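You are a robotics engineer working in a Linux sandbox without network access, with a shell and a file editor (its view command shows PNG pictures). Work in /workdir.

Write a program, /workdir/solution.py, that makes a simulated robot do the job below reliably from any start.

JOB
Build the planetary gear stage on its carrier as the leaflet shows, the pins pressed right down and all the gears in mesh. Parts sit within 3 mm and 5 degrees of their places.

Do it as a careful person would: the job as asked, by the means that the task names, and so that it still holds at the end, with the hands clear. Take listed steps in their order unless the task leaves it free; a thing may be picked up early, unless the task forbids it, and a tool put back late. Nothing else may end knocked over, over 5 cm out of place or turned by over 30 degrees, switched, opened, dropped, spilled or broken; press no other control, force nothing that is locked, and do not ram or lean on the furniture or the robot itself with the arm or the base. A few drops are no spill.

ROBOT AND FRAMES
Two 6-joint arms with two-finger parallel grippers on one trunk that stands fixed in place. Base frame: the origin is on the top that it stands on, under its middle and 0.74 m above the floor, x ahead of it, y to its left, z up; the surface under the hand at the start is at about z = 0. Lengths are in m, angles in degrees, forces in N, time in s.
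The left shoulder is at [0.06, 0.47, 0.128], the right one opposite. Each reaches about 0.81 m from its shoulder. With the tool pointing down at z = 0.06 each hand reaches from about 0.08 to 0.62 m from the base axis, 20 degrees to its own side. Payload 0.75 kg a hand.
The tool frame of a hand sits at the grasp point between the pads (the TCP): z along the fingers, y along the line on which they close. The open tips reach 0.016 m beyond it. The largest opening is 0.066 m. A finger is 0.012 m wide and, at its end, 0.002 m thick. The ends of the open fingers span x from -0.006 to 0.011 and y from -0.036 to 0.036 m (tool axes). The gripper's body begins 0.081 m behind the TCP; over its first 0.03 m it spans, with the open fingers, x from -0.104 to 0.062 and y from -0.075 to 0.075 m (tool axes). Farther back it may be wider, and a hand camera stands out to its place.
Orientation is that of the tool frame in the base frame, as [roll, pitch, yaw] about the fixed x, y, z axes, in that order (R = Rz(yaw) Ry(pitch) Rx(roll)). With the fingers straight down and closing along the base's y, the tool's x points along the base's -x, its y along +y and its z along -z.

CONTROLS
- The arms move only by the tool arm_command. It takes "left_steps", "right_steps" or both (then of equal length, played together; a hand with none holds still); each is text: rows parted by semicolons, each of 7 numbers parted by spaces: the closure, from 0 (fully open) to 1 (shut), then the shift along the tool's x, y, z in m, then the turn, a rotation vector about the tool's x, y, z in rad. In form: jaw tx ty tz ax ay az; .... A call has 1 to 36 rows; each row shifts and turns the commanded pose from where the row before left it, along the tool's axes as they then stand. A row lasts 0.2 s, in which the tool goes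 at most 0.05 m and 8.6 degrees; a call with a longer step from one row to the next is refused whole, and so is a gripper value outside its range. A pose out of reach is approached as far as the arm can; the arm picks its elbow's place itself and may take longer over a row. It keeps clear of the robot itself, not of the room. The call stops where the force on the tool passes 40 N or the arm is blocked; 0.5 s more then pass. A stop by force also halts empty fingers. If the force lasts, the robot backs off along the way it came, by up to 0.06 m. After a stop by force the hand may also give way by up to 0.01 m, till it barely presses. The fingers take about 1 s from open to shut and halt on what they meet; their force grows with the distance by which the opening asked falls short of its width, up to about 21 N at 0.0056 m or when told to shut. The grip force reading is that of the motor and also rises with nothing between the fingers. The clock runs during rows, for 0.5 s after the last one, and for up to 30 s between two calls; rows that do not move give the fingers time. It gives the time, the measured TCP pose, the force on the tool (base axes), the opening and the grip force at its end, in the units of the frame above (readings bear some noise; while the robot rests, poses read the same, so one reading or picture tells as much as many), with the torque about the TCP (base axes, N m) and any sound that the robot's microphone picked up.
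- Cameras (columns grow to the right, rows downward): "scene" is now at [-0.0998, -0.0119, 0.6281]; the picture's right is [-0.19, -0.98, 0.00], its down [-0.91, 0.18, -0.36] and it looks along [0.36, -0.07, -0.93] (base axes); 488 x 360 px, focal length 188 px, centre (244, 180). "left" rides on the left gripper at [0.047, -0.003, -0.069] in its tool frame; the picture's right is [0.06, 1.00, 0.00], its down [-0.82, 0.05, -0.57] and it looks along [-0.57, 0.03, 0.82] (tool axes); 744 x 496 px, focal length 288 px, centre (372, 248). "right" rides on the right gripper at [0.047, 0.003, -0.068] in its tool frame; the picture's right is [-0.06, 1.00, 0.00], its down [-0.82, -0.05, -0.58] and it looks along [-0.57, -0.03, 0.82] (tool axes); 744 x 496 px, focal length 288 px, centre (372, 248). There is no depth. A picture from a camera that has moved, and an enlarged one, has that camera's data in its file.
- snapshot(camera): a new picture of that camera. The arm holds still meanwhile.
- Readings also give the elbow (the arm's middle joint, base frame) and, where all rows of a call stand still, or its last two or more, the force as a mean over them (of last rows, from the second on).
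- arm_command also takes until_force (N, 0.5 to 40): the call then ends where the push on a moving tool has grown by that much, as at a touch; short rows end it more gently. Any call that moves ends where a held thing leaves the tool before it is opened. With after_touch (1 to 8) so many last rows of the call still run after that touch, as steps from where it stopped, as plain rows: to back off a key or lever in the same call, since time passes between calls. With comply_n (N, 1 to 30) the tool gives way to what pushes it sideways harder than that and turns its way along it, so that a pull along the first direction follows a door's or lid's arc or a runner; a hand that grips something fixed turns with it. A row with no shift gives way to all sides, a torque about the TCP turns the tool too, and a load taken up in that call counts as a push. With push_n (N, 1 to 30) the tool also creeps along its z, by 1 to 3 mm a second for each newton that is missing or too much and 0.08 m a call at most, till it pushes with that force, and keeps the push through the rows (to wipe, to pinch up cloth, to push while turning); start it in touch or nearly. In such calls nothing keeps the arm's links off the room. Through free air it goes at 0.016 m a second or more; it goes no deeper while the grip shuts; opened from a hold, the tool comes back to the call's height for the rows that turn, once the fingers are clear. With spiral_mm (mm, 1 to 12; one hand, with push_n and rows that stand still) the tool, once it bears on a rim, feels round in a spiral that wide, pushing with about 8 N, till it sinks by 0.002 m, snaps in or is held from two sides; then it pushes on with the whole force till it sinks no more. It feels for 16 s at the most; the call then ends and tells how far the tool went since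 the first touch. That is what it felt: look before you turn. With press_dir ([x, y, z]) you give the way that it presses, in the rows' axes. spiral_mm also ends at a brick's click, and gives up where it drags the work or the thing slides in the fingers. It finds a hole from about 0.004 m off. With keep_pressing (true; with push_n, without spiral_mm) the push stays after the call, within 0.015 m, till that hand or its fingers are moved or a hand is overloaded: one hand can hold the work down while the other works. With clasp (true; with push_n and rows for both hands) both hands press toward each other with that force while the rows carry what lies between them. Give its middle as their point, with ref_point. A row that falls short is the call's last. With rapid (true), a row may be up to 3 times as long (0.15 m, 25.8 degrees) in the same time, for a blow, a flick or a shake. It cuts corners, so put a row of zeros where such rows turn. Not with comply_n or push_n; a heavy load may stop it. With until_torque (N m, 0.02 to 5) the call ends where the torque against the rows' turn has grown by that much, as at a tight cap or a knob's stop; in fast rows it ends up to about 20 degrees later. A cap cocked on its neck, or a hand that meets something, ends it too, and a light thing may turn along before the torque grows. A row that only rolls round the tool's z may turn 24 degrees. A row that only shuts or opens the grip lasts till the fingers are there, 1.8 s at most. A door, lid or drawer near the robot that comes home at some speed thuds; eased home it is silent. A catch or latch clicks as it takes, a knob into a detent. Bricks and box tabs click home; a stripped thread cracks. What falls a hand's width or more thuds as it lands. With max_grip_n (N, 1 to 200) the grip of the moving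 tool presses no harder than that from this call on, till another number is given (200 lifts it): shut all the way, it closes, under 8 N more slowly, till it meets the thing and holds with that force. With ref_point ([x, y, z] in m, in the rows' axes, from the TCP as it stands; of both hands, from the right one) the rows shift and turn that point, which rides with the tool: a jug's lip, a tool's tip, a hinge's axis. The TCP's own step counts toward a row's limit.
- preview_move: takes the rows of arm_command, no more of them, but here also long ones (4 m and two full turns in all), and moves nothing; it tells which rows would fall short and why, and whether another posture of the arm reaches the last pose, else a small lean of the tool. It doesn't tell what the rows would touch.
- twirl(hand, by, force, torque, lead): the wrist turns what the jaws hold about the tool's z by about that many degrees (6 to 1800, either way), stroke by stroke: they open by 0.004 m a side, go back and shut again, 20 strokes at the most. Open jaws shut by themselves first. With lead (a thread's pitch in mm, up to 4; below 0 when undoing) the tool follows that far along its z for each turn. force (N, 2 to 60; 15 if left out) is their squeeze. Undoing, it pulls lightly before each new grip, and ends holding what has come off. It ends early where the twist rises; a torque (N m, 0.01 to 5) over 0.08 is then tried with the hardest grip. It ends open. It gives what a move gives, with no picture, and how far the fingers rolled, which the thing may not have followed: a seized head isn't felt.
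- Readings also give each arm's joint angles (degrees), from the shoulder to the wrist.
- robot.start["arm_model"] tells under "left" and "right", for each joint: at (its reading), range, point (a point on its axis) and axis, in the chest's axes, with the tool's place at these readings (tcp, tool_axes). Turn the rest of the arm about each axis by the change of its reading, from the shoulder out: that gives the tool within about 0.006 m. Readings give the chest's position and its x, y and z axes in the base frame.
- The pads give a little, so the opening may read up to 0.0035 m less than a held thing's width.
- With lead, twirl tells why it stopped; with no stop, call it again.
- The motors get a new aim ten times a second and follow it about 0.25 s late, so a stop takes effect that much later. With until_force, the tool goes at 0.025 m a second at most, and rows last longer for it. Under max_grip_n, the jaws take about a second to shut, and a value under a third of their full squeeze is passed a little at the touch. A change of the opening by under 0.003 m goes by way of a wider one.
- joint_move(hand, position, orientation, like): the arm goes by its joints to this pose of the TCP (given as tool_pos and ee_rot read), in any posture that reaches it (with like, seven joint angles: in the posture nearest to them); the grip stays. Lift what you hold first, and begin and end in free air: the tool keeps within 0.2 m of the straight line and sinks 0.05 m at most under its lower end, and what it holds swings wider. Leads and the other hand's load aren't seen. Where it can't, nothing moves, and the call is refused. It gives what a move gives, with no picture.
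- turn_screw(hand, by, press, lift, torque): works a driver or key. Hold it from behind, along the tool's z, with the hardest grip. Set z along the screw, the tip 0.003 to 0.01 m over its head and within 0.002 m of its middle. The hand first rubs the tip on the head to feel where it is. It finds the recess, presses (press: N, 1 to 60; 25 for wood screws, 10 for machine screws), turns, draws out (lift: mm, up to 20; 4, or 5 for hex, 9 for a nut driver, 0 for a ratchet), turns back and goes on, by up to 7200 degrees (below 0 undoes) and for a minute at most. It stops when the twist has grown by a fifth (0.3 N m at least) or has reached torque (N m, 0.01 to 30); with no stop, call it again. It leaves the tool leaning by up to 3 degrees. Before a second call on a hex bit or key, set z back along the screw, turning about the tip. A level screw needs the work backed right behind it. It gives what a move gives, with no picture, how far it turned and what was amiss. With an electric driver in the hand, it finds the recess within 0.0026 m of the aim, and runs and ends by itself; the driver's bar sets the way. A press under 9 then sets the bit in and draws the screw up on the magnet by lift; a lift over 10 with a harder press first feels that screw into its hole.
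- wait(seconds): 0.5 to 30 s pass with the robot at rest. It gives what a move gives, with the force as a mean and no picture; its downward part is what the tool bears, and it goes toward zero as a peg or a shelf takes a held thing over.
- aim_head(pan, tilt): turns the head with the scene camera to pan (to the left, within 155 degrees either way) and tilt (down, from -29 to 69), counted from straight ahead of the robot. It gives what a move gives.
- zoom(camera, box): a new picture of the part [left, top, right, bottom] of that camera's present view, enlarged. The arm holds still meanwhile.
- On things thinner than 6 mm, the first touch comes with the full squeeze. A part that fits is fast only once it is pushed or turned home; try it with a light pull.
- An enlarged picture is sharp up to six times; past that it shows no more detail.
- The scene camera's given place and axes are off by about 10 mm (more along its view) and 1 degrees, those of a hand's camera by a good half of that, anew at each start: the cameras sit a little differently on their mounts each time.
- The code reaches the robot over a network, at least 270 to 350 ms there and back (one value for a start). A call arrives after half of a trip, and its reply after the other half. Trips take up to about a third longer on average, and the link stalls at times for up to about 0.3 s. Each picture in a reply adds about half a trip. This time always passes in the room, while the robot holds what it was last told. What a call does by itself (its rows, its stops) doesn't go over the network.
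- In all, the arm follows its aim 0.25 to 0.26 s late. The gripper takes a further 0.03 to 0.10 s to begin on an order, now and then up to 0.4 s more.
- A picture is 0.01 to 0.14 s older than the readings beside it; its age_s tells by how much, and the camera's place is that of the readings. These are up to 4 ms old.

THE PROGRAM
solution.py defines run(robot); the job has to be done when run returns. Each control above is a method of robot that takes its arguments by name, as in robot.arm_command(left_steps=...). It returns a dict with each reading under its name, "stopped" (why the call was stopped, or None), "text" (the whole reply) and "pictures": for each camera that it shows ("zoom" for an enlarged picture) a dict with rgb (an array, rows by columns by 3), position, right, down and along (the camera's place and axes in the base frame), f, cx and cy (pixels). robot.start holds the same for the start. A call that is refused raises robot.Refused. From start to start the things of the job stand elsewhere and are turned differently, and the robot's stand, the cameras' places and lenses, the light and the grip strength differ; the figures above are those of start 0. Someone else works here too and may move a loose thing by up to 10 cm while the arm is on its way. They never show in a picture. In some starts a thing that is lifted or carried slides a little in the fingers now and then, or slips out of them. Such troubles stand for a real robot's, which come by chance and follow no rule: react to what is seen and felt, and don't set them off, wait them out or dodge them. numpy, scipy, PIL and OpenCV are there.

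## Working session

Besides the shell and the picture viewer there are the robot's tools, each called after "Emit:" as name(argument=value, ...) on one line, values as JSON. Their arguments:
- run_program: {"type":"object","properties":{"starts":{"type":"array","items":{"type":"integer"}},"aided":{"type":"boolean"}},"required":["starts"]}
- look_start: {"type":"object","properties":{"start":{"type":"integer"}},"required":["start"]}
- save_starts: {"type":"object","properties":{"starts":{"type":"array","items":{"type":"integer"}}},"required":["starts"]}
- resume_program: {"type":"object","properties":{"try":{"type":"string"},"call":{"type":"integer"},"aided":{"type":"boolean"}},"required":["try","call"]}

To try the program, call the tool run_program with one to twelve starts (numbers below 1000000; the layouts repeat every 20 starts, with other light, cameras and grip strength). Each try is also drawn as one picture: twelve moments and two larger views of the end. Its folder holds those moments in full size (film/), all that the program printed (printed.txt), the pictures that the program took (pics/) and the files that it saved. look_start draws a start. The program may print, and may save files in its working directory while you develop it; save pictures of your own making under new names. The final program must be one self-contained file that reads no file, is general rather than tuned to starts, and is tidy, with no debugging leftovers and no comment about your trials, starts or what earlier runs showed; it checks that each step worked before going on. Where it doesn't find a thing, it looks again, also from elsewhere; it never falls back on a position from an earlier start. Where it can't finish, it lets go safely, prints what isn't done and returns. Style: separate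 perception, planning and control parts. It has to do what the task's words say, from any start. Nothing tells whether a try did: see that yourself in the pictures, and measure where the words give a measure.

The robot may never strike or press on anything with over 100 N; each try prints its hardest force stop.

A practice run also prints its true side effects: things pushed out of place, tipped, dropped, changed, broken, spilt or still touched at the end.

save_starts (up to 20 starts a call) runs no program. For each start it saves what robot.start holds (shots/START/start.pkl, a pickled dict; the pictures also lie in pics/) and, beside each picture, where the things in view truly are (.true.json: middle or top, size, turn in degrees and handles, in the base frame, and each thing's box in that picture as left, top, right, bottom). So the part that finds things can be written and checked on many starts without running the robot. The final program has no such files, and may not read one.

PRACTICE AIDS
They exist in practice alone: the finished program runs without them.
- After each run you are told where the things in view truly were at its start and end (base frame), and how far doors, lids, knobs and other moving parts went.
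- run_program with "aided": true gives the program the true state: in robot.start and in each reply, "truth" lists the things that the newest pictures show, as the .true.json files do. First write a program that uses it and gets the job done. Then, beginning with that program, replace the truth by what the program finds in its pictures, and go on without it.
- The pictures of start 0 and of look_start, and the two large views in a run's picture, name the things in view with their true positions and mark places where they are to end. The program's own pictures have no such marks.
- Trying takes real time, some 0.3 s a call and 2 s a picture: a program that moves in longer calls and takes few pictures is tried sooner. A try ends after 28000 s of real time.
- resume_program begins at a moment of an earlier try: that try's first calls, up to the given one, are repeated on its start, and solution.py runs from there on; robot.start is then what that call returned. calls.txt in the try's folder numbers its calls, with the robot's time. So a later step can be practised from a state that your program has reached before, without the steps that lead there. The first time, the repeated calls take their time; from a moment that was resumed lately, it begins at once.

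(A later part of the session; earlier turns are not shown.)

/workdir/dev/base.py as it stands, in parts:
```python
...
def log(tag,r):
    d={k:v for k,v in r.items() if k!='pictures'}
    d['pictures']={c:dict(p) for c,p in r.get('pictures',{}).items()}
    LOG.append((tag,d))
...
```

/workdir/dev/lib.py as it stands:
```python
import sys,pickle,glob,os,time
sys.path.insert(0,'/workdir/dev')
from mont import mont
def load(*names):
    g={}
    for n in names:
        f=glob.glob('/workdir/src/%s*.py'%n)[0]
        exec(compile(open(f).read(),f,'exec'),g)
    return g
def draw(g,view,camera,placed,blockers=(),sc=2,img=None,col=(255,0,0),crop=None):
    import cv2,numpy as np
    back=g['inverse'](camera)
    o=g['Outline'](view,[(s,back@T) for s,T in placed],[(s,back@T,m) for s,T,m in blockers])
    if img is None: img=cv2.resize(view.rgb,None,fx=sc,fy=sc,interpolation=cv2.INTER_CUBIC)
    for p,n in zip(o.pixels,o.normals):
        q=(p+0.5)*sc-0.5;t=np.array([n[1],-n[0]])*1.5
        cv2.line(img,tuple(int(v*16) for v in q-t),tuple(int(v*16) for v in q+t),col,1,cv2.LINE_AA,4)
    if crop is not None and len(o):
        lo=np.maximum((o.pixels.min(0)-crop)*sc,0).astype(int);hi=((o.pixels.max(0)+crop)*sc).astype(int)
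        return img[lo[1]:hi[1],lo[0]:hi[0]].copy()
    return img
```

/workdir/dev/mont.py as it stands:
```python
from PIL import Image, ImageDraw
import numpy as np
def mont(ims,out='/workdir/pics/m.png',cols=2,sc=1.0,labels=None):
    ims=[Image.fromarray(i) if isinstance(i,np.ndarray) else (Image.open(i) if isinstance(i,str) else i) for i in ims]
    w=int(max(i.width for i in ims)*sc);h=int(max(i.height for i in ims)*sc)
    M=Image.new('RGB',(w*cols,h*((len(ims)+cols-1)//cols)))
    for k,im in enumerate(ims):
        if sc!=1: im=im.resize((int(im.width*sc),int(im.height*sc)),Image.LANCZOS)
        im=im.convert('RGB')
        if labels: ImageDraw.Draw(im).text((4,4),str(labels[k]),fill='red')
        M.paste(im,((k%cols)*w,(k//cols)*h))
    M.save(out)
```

```bash
cd /workdir; cat dev/base.py dev/kin.py dev/fixgeo.py dev/kinfit.py; cat solution.py
```

```text
import numpy as np, pickle, time
from scipy.spatial.transform import Rotation as Rot
from PIL import Image
LOG=[]
def log(tag,r):
    d={k:v for k,v in r.items() if k!='pictures'}
    d['pictures']={c:dict(p) for c,p in r.get('pictures',{}).items()}
    LOG.append((tag,d))
def dump():
    pickle.dump(LOG,open('log.pkl','wb'))
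def pose(r,h):
    return np.array(r[h+'_tool_pos']),Rot.from_euler('xyz',r[h+'_ee_rot'],degrees=True).as_matrix()
def down(yaw):
    return Rot.from_euler('xyz',[180,0,180+yaw],degrees=True).as_matrix()
def rows(p0,R0,p1,R1,jaw,step=0.03,ang=7):
    rv=Rot.from_matrix(R0.T@R1).as_rotvec()
    n=max(1,int(np.ceil(max(np.linalg.norm(p1-p0)/step,np.degrees(np.linalg.norm(rv))/ang))))
    out=[];R=R0
    for i in range(n):
        t=R.T@(p1-p0)/n
        out.append([jaw,*t,*(rv/n)])
        R=R@Rot.from_rotvec(rv/n).as_matrix()
    return out
def txt(rs): return '; '.join(' '.join('%.6f'%v for v in r) for r in rs)
class Arm:
    def __init__(s,robot,h):
        s.robot=robot;s.h=h;s.p,s.R=pose(robot.start,h);s.jaw=0
    def go(s,p,R=None,jaw=None,still=0,step=0.03,tag='go',**kw):
        p=np.array(p,float);R=s.R if R is None else R
        if jaw is not None:s.jaw=jaw
        rs=rows(s.p,s.R,p,R,s.jaw,step)+[[s.jaw,0,0,0,0,0,0]]*still
        t=time.time()
        r=s.robot.arm_command(**{s.h+'_steps':txt(rs)},**kw)
        s.p,s.R=p,R
        q,Q=pose(r,s.h)
        print(tag,'cmd',np.round(p,4),'err mm',np.round((q-p)*1e3,1),'rot',np.round(np.degrees(Rot.from_matrix(Q@R.T).as_rotvec()),2),'F',r[s.h+'_force'],'w',r[s.h+'_gripper_width'],r['stopped'],list(r['pictures']),'%.1fs'%(time.time()-t),r['clock'])
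        r['cmd']=(p,R);log(tag,r);s.r=r
        return r
import numpy as np
from scipy.spatial.transform import Rotation as Rot
J=[0,1,3,4,5,6]
class Kin:
    def __init__(s,start,h):
        m=start['arm_model'][h]
        s.q0=np.radians(np.array(m['at'])[J]); s.pt=np.array(m['point'])[J]+[0,0,0.128]; s.ax=np.array(m['axis'])[J]
        s.ax/=np.linalg.norm(s.ax,axis=1)[:,None]
        s.p=np.array(m['tcp'])+[0,0,0.128]; s.R=Rot.from_matrix(np.array(m['tool_axes']).T).as_matrix()
    def fk(s,q,full=False):
        R=np.eye(3);t=np.zeros(3);P=[];A=[]
        for i in range(6):
            P.append(R@s.pt[i]+t);A.append(R@s.ax[i])
            r=Rot.from_rotvec(s.ax[i]*(q[i]-s.q0[i])).as_matrix()
            t=t+R@(s.pt[i]-r@s.pt[i]);R=R@r
        p=R@s.p+t
        if full: return p,R@s.R,np.array(P),np.array(A)
        return p,R@s.R
    def ik(s,p,R,q):
        q=np.array(q,float)
        for _ in range(30):
            a,B,P,A=s.fk(q,True)
            e=np.r_[p-a,Rot.from_matrix(R@B.T).as_rotvec()]
            Jm=np.c_[np.cross(A,a-P),A].T
            q+=np.linalg.solve(Jm.T@Jm+1e-8*np.eye(6),Jm.T@e)
            if np.abs(e).max()<1e-8:break
        return q
from lib import *
g=load('a_','b_');globals().update(g)
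P0=dict(zd=26,rd=46,rh=6.8,rc=5.8,Rh=33,zp=8,ax=85,ay=85,sx=73,sy=73,zs=12,rs=4.2,p0=55,p1=76,pw=9,zpost=29,Rpeg=66,zpeg=39,rpeg=2.0)
def build(p):
    p={k:v*MM for k,v in p.items()}
    s=Shape()
    s.circle(p['rd'],p['zd'],DARKER,count=90);s.tube(0,p['rd'],p['zd']-8*MM,p['zd'])
    s.circle(p['rc'],p['zd'],LIGHTER,count=20)
    for k in range(3):
        s.circle(p['rh'],p['zd'],LIGHTER,at=p['Rh']*heading(k*120*DEG),count=20)
        u=heading((k*120+60)*DEG);v=np.cross(UP,u)
        c=[p['p0']*u-p['pw']*v,p['p1']*u-p['pw']*v,p['p1']*u+p['pw']*v,p['p0']*u+p['pw']*v]
        s.prism(c,p['zp'],p['zpost'])
        for i,o in enumerate([-v,u,v,-u]):
            a,b=c[i]+UP*p['zpost'],c[(i+1)%4]+UP*p['zpost']
            s.line(a+0.12*(b-a),b+0.12*(a-b),o,ANY,count=7)
        s.tube(0,4.2*MM,p['zpost'],p['zpeg']-2*MM,at=p['Rpeg']*u)
    for a in(-1,1):
        s.line([a*p['ax'],-0.07,p['zp']],[a*p['ax'],0.07,p['zp']],[a,0,0],count=24)
        s.line([-0.07,a*p['ay'],p['zp']],[0.07,a*p['ay'],p['zp']],[0,a,0],count=24)
        for b in(-1,1):
            s.circle(p['rs'],p['zs'],LIGHTER,at=(a*p['sx'],b*p['sy']),count=12)
    return s
from lib import *
g=load('a_','b_');globals().update(g)
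from kin import Kin,J
np.set_printoptions(precision=2,suppress=True,linewidth=200)
P,data=pickle.load(open('cams0.pkl','rb'))
F=upright(0.141,-0.05,-0.008)
def tool(r,h): return pose(r[h+'_tool_pos'],Rotation.from_euler('xyz',r[h+'_ee_rot'],degrees=True).as_matrix())
def torque(k,q):
    p,R,Pt,A=k.fk(q,True)
    coms=[(1,0.8,0.5*(Pt[1]+Pt[2])),(2,0.35,Pt[2]+0.35*(Pt[4]-Pt[2])),(3,0.45,Pt[2]+0.8*(Pt[4]-Pt[2])),(4,0.15,Pt[4]+0.04*R[:,2]),(5,0.6,Pt[4]+0.1*R[:,2]-0.01*R[:,0])]
    t=np.zeros(6)
    for j,m,c in coms:
        for i in range(j+1): t[i]+=A[i]@np.cross(c-Pt[i],[0,0,-9.81*m])
    return t
for st in(1,21,41):
    L=pickle.load(open(f'../runs/005_start{st}/log.pkl','rb'))
    for h in('right','left'):
        k=Kin(L[0][1],h)
        D=[d for d in data if d['st']==st and d['h']==h and d['score']>0.55]
        mts=np.array([difference(inverse(tool(d['r'],h))@d['rep'],inverse(tool(D[0]['r'],h))@D[0]['rep']) for d in D])
        M=nudged(inverse(tool(D[0]['r'],h))@D[0]['rep'],np.median(mts,0))
        for d in D:
            T=d['rep']@inverse(M)
            d['q']=k.ik(T[:3,3],T[:3,:3],np.radians(np.array(d['r'][h+'_joint angles'])[J]))
            d['tau']=torque(k,d['q']);d['rel']=inverse(F)@d['cam']
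        def res(x,ret=False):
            out=[]
            for d in D:
                q=d['q']+x[:6]*DEG+d['tau']*np.r_[0,x[6:8],x[8],x[8],0]*DEG
                p,R=k.fk(q);C=pose(p,R)@nudged(M,np.r_[x[9:12]*MM,x[12:15]*DEG])
                rel=d['rel'].copy();rel[:3,3]*=1+x[19]/100
                Cm=upright(0.14+x[15]*MM,-0.04+x[16]*MM,x[17]*MM,x[18]*DEG)@rel
                e=difference(Cm@inverse(M),C@inverse(M))*[1e3,1e3,1e3,57.3,57.3,57.3]
                out.append(e)
            out=np.array(out)
            if ret:return out
            return np.r_[(out/[.4,.4,.4,.15,.15,.15]).ravel(),x/np.r_[[2]*6,[2]*3,[5]*3,[.6]*3,20,20,20,0.01,3]]
        s=least_squares(res,np.zeros(20),loss='soft_l1')
        x=s.x;e=res(x,True)
        print(st,h,'off',x[:6],'flex',x[6:9],'mount',x[9:15],'fix',x[15:19],'scale',x[19].round(2),'rms',e.std(0))
        if st==21:
            print('mount jitter',mts.std(0)*[1e3,1e3,1e3,57,57,57], M.round(4).tolist())
            for d,ee in zip(D,e):print('  ',d['t'],ee,np.degrees(d['q']).round(0),d['tau'])
import numpy as np, pickle, time
from scipy.spatial.transform import Rotation as Rot
from PIL import Image
LOG=[]
def log(tag,r):
    d={k:v for k,v in r.items() if k!='pictures'}
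    d['pictures']={c:dict(p) for c,p in r.get('pictures',{}).items()}
    LOG.append((tag,d))
def dump():
    pickle.dump(LOG,open('log.pkl','wb'))
def pose(r,h):
    return np.array(r[h+'_tool_pos']),Rot.from_euler('xyz',r[h+'_ee_rot'],degrees=True).as_matrix()
def down(yaw):
    return Rot.from_euler('xyz',[180,0,180+yaw],degrees=True).as_matrix()
def rows(p0,R0,p1,R1,jaw,step=0.03,ang=7):
    rv=Rot.from_matrix(R0.T@R1).as_rotvec()
    n=max(1,int(np.ceil(max(np.linalg.norm(p1-p0)/step,np.degrees(np.linalg.norm(rv))/ang))))
    out=[];R=R0
    for i in range(n):
        t=R.T@(p1-p0)/n
        out.append([jaw,*t,*(rv/n)])
        R=R@Rot.from_rotvec(rv/n).as_matrix()
    return out
def txt(rs): return '; '.join(' '.join('%.6f'%v for v in r) for r in rs)
class Arm:
    def __init__(s,robot,h):
        s.robot=robot;s.h=h;s.p,s.R=pose(robot.start,h);s.jaw=0
    def go(s,p,R=None,jaw=None,still=0,step=0.03,tag='go',**kw):
        p=np.array(p,float);R=s.R if R is None else R
        if jaw is not None:s.jaw=jaw
        rs=rows(s.p,s.R,p,R,s.jaw,step)+[[s.jaw,0,0,0,0,0,0]]*still
        t=time.time()
        r=s.robot.arm_command(**{s.h+'_steps':txt(rs)},**kw)
        s.p,s.R=p,R
        q,Q=pose(r,s.h)
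        print(tag,'cmd',np.round(p,4),'err mm',np.round((q-p)*1e3,1),'rot',np.round(np.degrees(Rot.from_matrix(Q@R.T).as_rotvec()),2),'F',r[s.h+'_force'],'w',r[s.h+'_gripper_width'],r['stopped'],list(r['pictures']),'%.1fs'%(time.time()-t),r['clock'])
        r['cmd']=(p,R);log(tag,r);s.r=r
        return r
import numpy as np
from scipy.spatial.transform import Rotation as Rot
J=[0,1,3,4,5,6]
class Kin:
    def __init__(s,start,h):
        m=start['arm_model'][h]
        s.q0=np.radians(np.array(m['at'])[J]); s.pt=np.array(m['point'])[J]+[0,0,0.128]; s.ax=np.array(m['axis'])[J]
        s.ax/=np.linalg.norm(s.ax,axis=1)[:,None]
        s.p=np.array(m['tcp'])+[0,0,0.128]; s.R=Rot.from_matrix(np.array(m['tool_axes']).T).as_matrix()
    def fk(s,q,full=False):
        R=np.eye(3);t=np.zeros(3);P=[];A=[]
        for i in range(6):
            P.append(R@s.pt[i]+t);A.append(R@s.ax[i])
            r=Rot.from_rotvec(s.ax[i]*(q[i]-s.q0[i])).as_matrix()
            t=t+R@(s.pt[i]-r@s.pt[i]);R=R@r
        p=R@s.p+t
        if full: return p,R@s.R,np.array(P),np.array(A)
        return p,R@s.R
    def ik(s,p,R,q):
        q=np.array(q,float)
        for _ in range(30):
            a,B,P,A=s.fk(q,True)
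            e=np.r_[p-a,Rot.from_matrix(R@B.T).as_rotvec()]
            Jm=np.c_[np.cross(A,a-P),A].T
            q+=np.linalg.solve(Jm.T@Jm+1e-8*np.eye(6),Jm.T@e)
            if np.abs(e).max()<1e-8:break
        return q
def run(robot):
    log('start',robot.start)
    rng=np.random.default_rng(1)
    C=np.array([0.14,-0.04,0])
    def snap(h,tag):
        r=robot.snapshot(camera=h);log(tag,r)
    for h,sg in (('right',1),('left',-1)):
        a=Arm(robot,h);k=Kin(robot.start,h)
        home=(a.p.copy(),a.R.copy())
        a.go([0.2,-0.2*sg,0.2],down(45*sg))
        for i in range(16):
            yaw=sg*rng.uniform(20,130)
            R=Rot.from_rotvec(np.radians(rng.uniform(-10,10,3))*[1,1,0]).as_matrix()@down(yaw)
            z=rng.uniform(0.07,0.17)
            p=C+[0,0,z]-R[:,0]*[1,1,0]*(0.03+0.1*(z-0.07))+rng.uniform(-0.015,0.015,3)*[1,1,0]
            a.go(p,R,still=2);snap(h,'cal')
        R=down(80*sg);p=C+[0,0,0.11]-R[:,0]*0.03
        a.go(p,R,still=2);snap(h,'cal')
        q=k.ik(p,R,np.radians(np.array(a.r[h+'_joint angles'])[J]))
        for s in ([1,1,1,1,1,1],[-1,-1,-1,-1,-1,-1],[1,-1,1,-1,1,-1],[-1,1,-1,1,-1,1],[1,1,-1,-1,1,1],[-1,-1,1,1,-1,-1]):
            a.go(*k.fk(q+np.radians(s)*[3,2.5,2.5,4,4,4]),still=2)
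            a.go(p,R,still=2,step=0.01);snap(h,'play')
        if h=='right':
            for nm,p,yaw in (('rack',[0.215,-0.30,0.10],0),('rack',[0.215,-0.30,0.10],90),('rack',[0.215,-0.36,0.11],45),('planet',[0.165,-0.195,0.06],60),('planet',[0.155,-0.215,0.05],60)):
                a.go([a.p[0],a.p[1],0.15]);a.go([p[0],p[1],0.15],down(yaw));a.go(p,still=2);snap(h,nm)
            r=robot.zoom(camera=h,box=[272,100,472,234]);log('z',r)
        else:
            for nm,p,yaw in (('ring',[0.24,0.06,0.12],-60),('ring',[0.25,0.08,0.09],-30),('plate',[0.23,0.22,0.07],-60),('plate',[0.24,0.238,0.08],0),('bush',[0.02,0.169,0.05],-90),('bush',[0.03,0.149,0.06],-60)):
                a.go([a.p[0],a.p[1],0.15]);a.go([p[0],p[1],0.15],down(yaw));a.go(p,still=2);snap(h,nm)
                if nm!='ring': r=robot.zoom(camera=h,box=[252,60,492,220]);log('z',r)
        a.go([0.2,-0.2*sg,0.2],down(45*sg))
        a.go(*home)
    dump()
```

```bash
cd /workdir; cat dev/fixba.py dev/fingba.py; python3 -c "
import json,glob
print(glob.glob('shots/0/pics/*'))
print(open('shots/0/pics/000_scene.true.json').read()[:3000])
"
```

```text
from fixgeo import *
import scipy.sparse as sp
P=dict(P0,rd=46.5,ax=84,ay=84,sx=70,sy=70,p0=54,p1=76,pw=9.2,Rpeg=66.5)
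F=upright(0.141,-0.05,-0.008)
data=[]
for st in(1,21,41):
    L=pickle.load(open(f'../runs/005_start{st}/log.pkl','rb'))
    last=None
    for t,r in L:
        if 'cmd' in r:last=r
        if t in('cal','play'):
            h=list(r['pictures'])[0]
            data.append(dict(st=st,h=h,t=t,v=View(r['pictures'][h]),r=last))
sh=build(P)
t0=time.time()
for d in data:
    v=d['v']
    cam=v.reported
    G=pose(cam[:3,3])
    f=fit_shapes([v],cam,[(sh,inverse(G)@F)],G,spread(0.012,2*DEG),search=0.16,reach=0.04,draws=6)
    d['cam']=inverse(f.T@inverse(G))@cam;d['score']=f.score
print(time.time()-t0,np.round([d['score'] for d in data],2))
keys=[k for k in P if k not in('Rh','zd','rpeg','zpeg','Rpeg')]
for it in range(5):
    # one Gauss-Newton round on shape and poses
    sh=build(P);H=np.zeros((len(keys),)*2);b=np.zeros(len(keys))
    pert=[build(dict(P,**{k:P[k]+0.01})).samples[:,:3]-sh.samples[:,:3] for k in keys]
    res=[]
    for d in data:
        v=d['v'];cam=d['cam'];G=pose(cam[:3,3])
        f=fit_shapes([v],cam,[(sh,inverse(G)@F)],G,spread(0.012,3*DEG),reach=0.02)
        cam=d['cam']=inverse(f.T@inverse(G))@cam;d['score']=f.score
        if f.score<0.42: continue
        T=inverse(cam)@F
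        o=Outline(v,[(sh,T)]);o.find_edges(4 if it<3 else 2.5)
        loc=carry(inverse(T),o.points)
        idx=np.linalg.norm(loc[:,None]-sh.samples[None,:,:3],axis=2).argmin(1)
        gap,tr=o.misfit(o.points,2.5 if it<3 else 1.0);sl=o.slopes(o.points)
        A=np.c_[sl,np.cross(o.points,sl)];B=np.array([(sl*(p[idx]@T[:3,:3].T)).sum(1)/0.01 for p in pert]).T
        Aw=A.T*tr;Bw=B.T*tr
        S=np.linalg.inv(Aw@A)
        H+=Bw@B-Bw@A@S@Aw@B;b+=Bw@gap-Bw@A@S@Aw@gap
        res.append(np.sqrt((tr*gap**2).sum()/tr.sum()))
    dx=np.linalg.solve(H+1e-3*np.eye(len(keys)),b)
    for k,x in zip(keys,dx):P[k]+=x*1.3
    print(len(res),np.mean(res),{k:round(float(v),2) for k,v in P.items()})
print(np.round([d['score'] for d in data],2))
pickle.dump((P,[dict(d,v=None,rep=d['v'].reported) for d in data]),open('cams0.pkl','wb'))
sh=build(P)
mont([draw(g,d['v'],d['cam'],[(sh,F)],sc=2)[:520,200:1200] for d in [data[i] for i in(2,6,25,52)]],cols=2,sc=0.95)
from lib import *
g=load('a_','b_');globals().update(g)
np.set_printoptions(precision=2,suppress=True,linewidth=200)
def tool(r,h): return pose(r[h+'_tool_pos'],Rotation.from_euler('xyz',r[h+'_ee_rot'],degrees=True).as_matrix())
L=pickle.load(open('../runs/004_start1/log.pkl','rb'))
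ps=[list(r['pictures'].values())[0] for t,r in L if t in('s','z')]
v=View(ps[2]);M=pose([0.047,0.003,-0.068],np.array([[-0.0613,-0.8166,-0.5739],[0.9981,-0.0503,-0.0351],[-0.0002,-0.575,0.8181]]))
def tri(a,b,w):
    ra,rb=[M[:3,:3]@v.rays(np.array(p)/2+[149.5,169.5])[0] for p in(a,b)]
    A=np.c_[ra,-rb];t=np.linalg.lstsq(A,[0,-w,0],rcond=None)[0]
    return (M[:3,3]+ra*t[0])*1e3
print('B',tri((251,73),(623,52),.066),'C',tri((262,120),(620,98),.066),'apex',tri((218,160),(662,137),.066))
def onplane(a,y):
    r=M[:3,:3]@v.rays(np.array(a)/2+[149.5,169.5])[0];return (M[:3,3]+r*(y-M[1,3])/r[1])*1e3
yl=tri((251,73),(623,52),.066)[1]*1e-3
print([onplane(a,yl) for a in[(110,585),(170,400),(0,235),(120,157)]])
print([onplane(a,yl+.066) for a in[(820,600),(740,400),(860,192)]])
P=dict(zt=16,xB=6,xC=-6,t=2,far=-10,near=10,out=20)
def build(p,w):
    p={k:v*MM for k,v in p.items()}
    s=Shape()
    for e in(-1,1):
        y=e*w/2
        B=np.array([p['xB'],y,p['zt']]);C=np.array([p['xC'],y,p['zt']]);A=B+[0,e*p['t'],0]
        s.line(B,C,UP,LIGHTER,count=12)
        s.line(B+[0,e*0.4*MM,0],A-[0,e*0.4*MM,0],[1,0,0],LIGHTER,count=3,weight=2)
        s.line(C,C+[p['far'],e*p.get('toe',0),-0.045],[-1,0,0],LIGHTER,count=24)
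        s.line(A,A+[p['near'],e*p['out'],-0.03],[0.3,e,0.5],LIGHTER,count=24)
    return s
P=dict(zt=18,xB=7,xC=-2,t=2,far=-12,near=9,out=20,gap=0,toe=2.5)
def build(p,w):
    p={k:v*MM for k,v in p.items()}
    s=Shape()
    for e in(-1,1):
        y=e*(w/2+p['gap'])
        B=np.array([p['xB'],y,p['zt']]);C=np.array([p['xC'],y,p['zt']]);A=B+[0,e*p['t'],0]
        s.line(B,C,UP,LIGHTER,count=12)
        s.line(B+[0,e*0.4*MM,0],A-[0,e*0.4*MM,0],[1,0,0],LIGHTER,count=3,weight=2)
        s.line(C,C+[p['far'],e*p.get('toe',0),-0.045],[-1,0,0],LIGHTER,count=24)
        s.line(A,A+[p['near'],e*p['out'],-0.03],[0.3,e,0.5],LIGHTER,count=24)
    return s
data=[]
for i in range(20):
    s=pickle.load(open(f'../shots/{i}/start.pkl','rb'))
    for h in('left','right'):
        v=View(s['pictures'][h]);data.append(dict(v=[(v,s[h+'_gripper_width'])],M=inverse(tool(s,h))@v.reported,h=h,i=i))
data.append(dict(v=[(View(ps[2]),0.0661),(View(ps[3]),0.0129),(View(ps[4]),0.0129)],M=M,h='right',i=1))
# outer slope first
v=data[-1]['v'][0][0]
for out in(10,15,20,25,30,35):
    f=fit_shapes([v],M,[(build(dict(P,out=out),.066),pose())],pose(),spread(0.006,0.5*DEG),search=0.12,draws=4);print(out,f.score,f.T[:3,3]*1e3)
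# outer edge from open and nearly closed picture
M2=pose(M[:3,3]+[0.0047,0.0015,-0.0067],M[:3,:3])
def ray(a): return M2[:3,:3]@v.rays(np.array(a)/2+[149.5,169.5])[0]
def plane(a,b,dy):
    n=unit(np.cross(ray(a),ray(b)));return n,n@(M2[:3,3]-[0,dy,0])
pl=[plane((243,74),(0,165),-.033),plane((1288-900,67),(1010-900,212),-.00645)]
n=np.array([p[0] for p in pl]);d=np.cross(*n);d/=-d[2]/30;print('left dir',d)
pl=[plane((633,52),(900,122),.033),plane((1385-900,61),(1650-900,186),.00645)]
n=np.array([p[0] for p in pl]);d=np.cross(*n);d/=-d[2]/30;print('right dir',d)
P.update(near=d[0],out=abs(d[1]))
keys=list(P)
for d in data:
    f=fit_shapes([d['v'][0][0]],d['M'],[(build(P,d['v'][0][1]),pose())],pose(),spread(0.006,0.5*DEG),search=0.15,draws=6);d['T']=f.T
for it in range(14):
    H=np.eye(len(keys))*0.02;b=np.zeros(len(keys));sc=[]
    for d in data:
        v,w=d['v'][0]
        f=refine([v],d['M'],[(build(P,w),pose())],d['T'],pose(),spread(0.006,0.5*DEG),[],[0.02,0.01,0.005]);d['T']=f.T;sc.append(f.score)
        AA=np.linalg.inv(spread(0.004,0.5*DEG));Ag=AA@difference(pose(),f.T);AB=np.zeros((6,len(keys)))
        for v,w in d['v']:
            sh=build(P,w);pert=[build(dict(P,**{k:P[k]+0.01}),w).samples[:,:3]-sh.samples[:,:3] for k in keys]
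            T=inverse(d['M'])@f.T
            o=Outline(v,[(sh,T)]);o.find_edges(12 if it<6 else 3)
            loc=carry(inverse(T),o.points);idx=np.linalg.norm(loc[:,None]-sh.samples[None,:,:3],axis=2).argmin(1)
            gap,tr=o.misfit(o.points,6 if it<6 else 1.0);sl=o.slopes(o.points)@d['M'][:3,:3].T
            tr=tr*o.weights*(25 if len(d['v'])>1 else 1)
            A=np.c_[sl,np.cross(loc,sl)];B=np.array([(sl*p[idx]).sum(1)/0.01 for p in pert]).T
            AA=AA+(A.T*tr)@A;Ag=Ag+(A.T*tr)@gap;AB+=(A.T*tr)@B;H+=(B.T*tr)@B;b+=(B.T*tr)@gap
        S=np.linalg.inv(AA);H-=AB.T@S@AB;b-=AB.T@S@Ag
    dx=np.linalg.solve(H,b)
    for k,x in zip(keys,dx):P[k]+=x
    print(np.round(np.min(sc),2),np.round(np.mean(sc),2),{k:round(float(v),2) for k,v in P.items()})
E_=np.array([difference(d['T'],pose())*[1e3,1e3,1e3,57.3,57.3,57.3] for d in data])
print(E_.mean(0),E_.std(0),np.abs(E_).max(0),E_[-1],E_[2:4])
mont([draw(g,v,d['M'],[(build(P,w),d['T'])],sc=1) for d in data[-1:] for v,w in d['v']][1:],cols=2,sc=1.2)
['shots/0/pics/000_scene.png', 'shots/0/pics/000_left.json', 'shots/0/pics/000_left.png', 'shots/0/pics/000_scene.json', 'shots/0/pics/000_scene.true.json', 'shots/0/pics/000_right.true.json', 'shots/0/pics/000_right.png', 'shots/0/pics/000_left.true.json', 'shots/0/pics/000_right.json']
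{"time_s": 0.0, "things": [{"name": "flanged bronze bush", "centre": [0.077, 0.088, 0.008], "size": [0.024, 0.024, 0.016], "yaw": -70.0, "tilt": 0, "foot_top_z": [0.0, 0.017], "box": [204, 202, 211, 209]}, {"name": "planet gear", "centre": [0.039, -0.145, 0.007], "size": [0.039, 0.039, 0.014], "yaw": -62.0, "tilt": 0, "foot_top_z": [0.0, 0.014], "box": [272, 198, 285, 210]}, {"name": "flanged bronze bush", "centre": [0.029, 0.171, 0.008], "size": [0.024, 0.024, 0.016], "yaw": -88.0, "tilt": 0, "foot_top_z": [0.0, 0.017], "box": [179, 221, 187, 228]}, {"name": "planet gear", "centre": [0.108, -0.314, 0.007], "size": [0.039, 0.039, 0.014], "yaw": -75.0, "tilt": 0, "foot_top_z": [0.0, 0.014], "box": [315, 171, 327, 183]}, {"name": "flanged bronze bush", "centre": [-0.023, 0.223, 0.008], "size": [0.024, 0.024, 0.016], "yaw": -67.0, "tilt": 0, "foot_top_z": [0.0, 0.017], "box": [163, 240, 172, 248]}, {"name": "planet gear", "centre": [-0.023, -0.289, 0.007], "size": [0.039, 0.039, 0.014], "yaw": -106.0, "tilt": 0, "foot_top_z": [0.0, 0.014], "box": [320, 208, 333, 221]}, {"name": "sun gear shaft", "centre": [0.215, -0.389, 0.036], "size": [0.033, 0.033, 0.06], "yaw": -90.0, "tilt": 0, "foot_top_z": [0.006, 0.066], "box": [328, 137, 339, 150]}, {"name": "carrier plate", "centre": [0.176, 0.289, 0.01], "size": [0.082, 0.074, 0.02], "yaw": -45.0, "tilt": 0, "foot_top_z": [0.0, 0.02], "box": [138, 181, 161, 202]}, {"name": "ring gear", "centre": [0.249, 0.102, 0.007], "size": [0.124, 0.124, 0.014], "yaw": -102.0, "tilt": 0, "foot_top_z": [0.0, 0.014], "box": [181, 145, 216, 177]}, {"name": "steel parts dish", "centre": [0.495, 0.43, 0.021], "size": [0.15, 0.146, 0.042], "yaw": -90.0, "tilt": 0, "foot_top_z": [0.0, 0.042], "box": [86, 99, 128, 133]}, {"name": "paint brush", "centre":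 [0.515, -0.51, 0.008], "size": [0.22, 0.051, 0.017], "yaw": -76.0, "tilt": 0, "foot_top_z": [0.0, 0.017], "handles": [[0.499, -0.448, 0.008]], "box": [310, 72, 358, 95]}]}
```

View /workdir/start0/pics/000_scene.png

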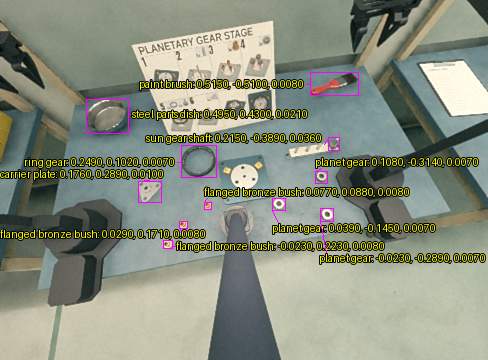

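```bash
cd /workdir/dev; cat > show.py <<'EOF'
from lib import *
import sys
L=pickle.load(open('../runs/005_start1/log.pkl','rb'))
ims=[];lab=[]
for i,(t,r) in enumerate(L):
    if t in('rack','planet','z','ring','plate','bush'):
        p=list(r['pictures'].values())[0];ims.append(p['rgb']);lab.append(f'{i} {t}');print(i,t,p['rgb'].shape,p['f'])
mont(ims[:6],cols=2,labels=lab[:6],out='/workdir/pics/m.png')
mont(ims[6:],cols=3,labels=lab[6:],out='/workdir/pics/m2.png',sc=0.85)
EOF
python3 show.py
```

```text
57 rack (496, 744, 3) 287.6
61 rack (496, 744, 3) 287.6
65 rack (496, 744, 3) 287.6
69 planet (496, 744, 3) 287.6
73 planet (496, 744, 3) 287.6
74 z (496, 744, 3) 1064.5
133 ring (496, 744, 3) 287.6
137 ring (496, 744, 3) 287.6
141 plate (496, 744, 3) 287.6
142 z (496, 744, 3) 891.5
146 plate (496, 744, 3) 287.6
147 z (496, 744, 3) 891.5
151 bush (496, 744, 3) 287.6
152 z (496, 744, 3) 891.5
156 bush (496, 744, 3) 287.6
157 z (496, 744, 3) 891.5
```

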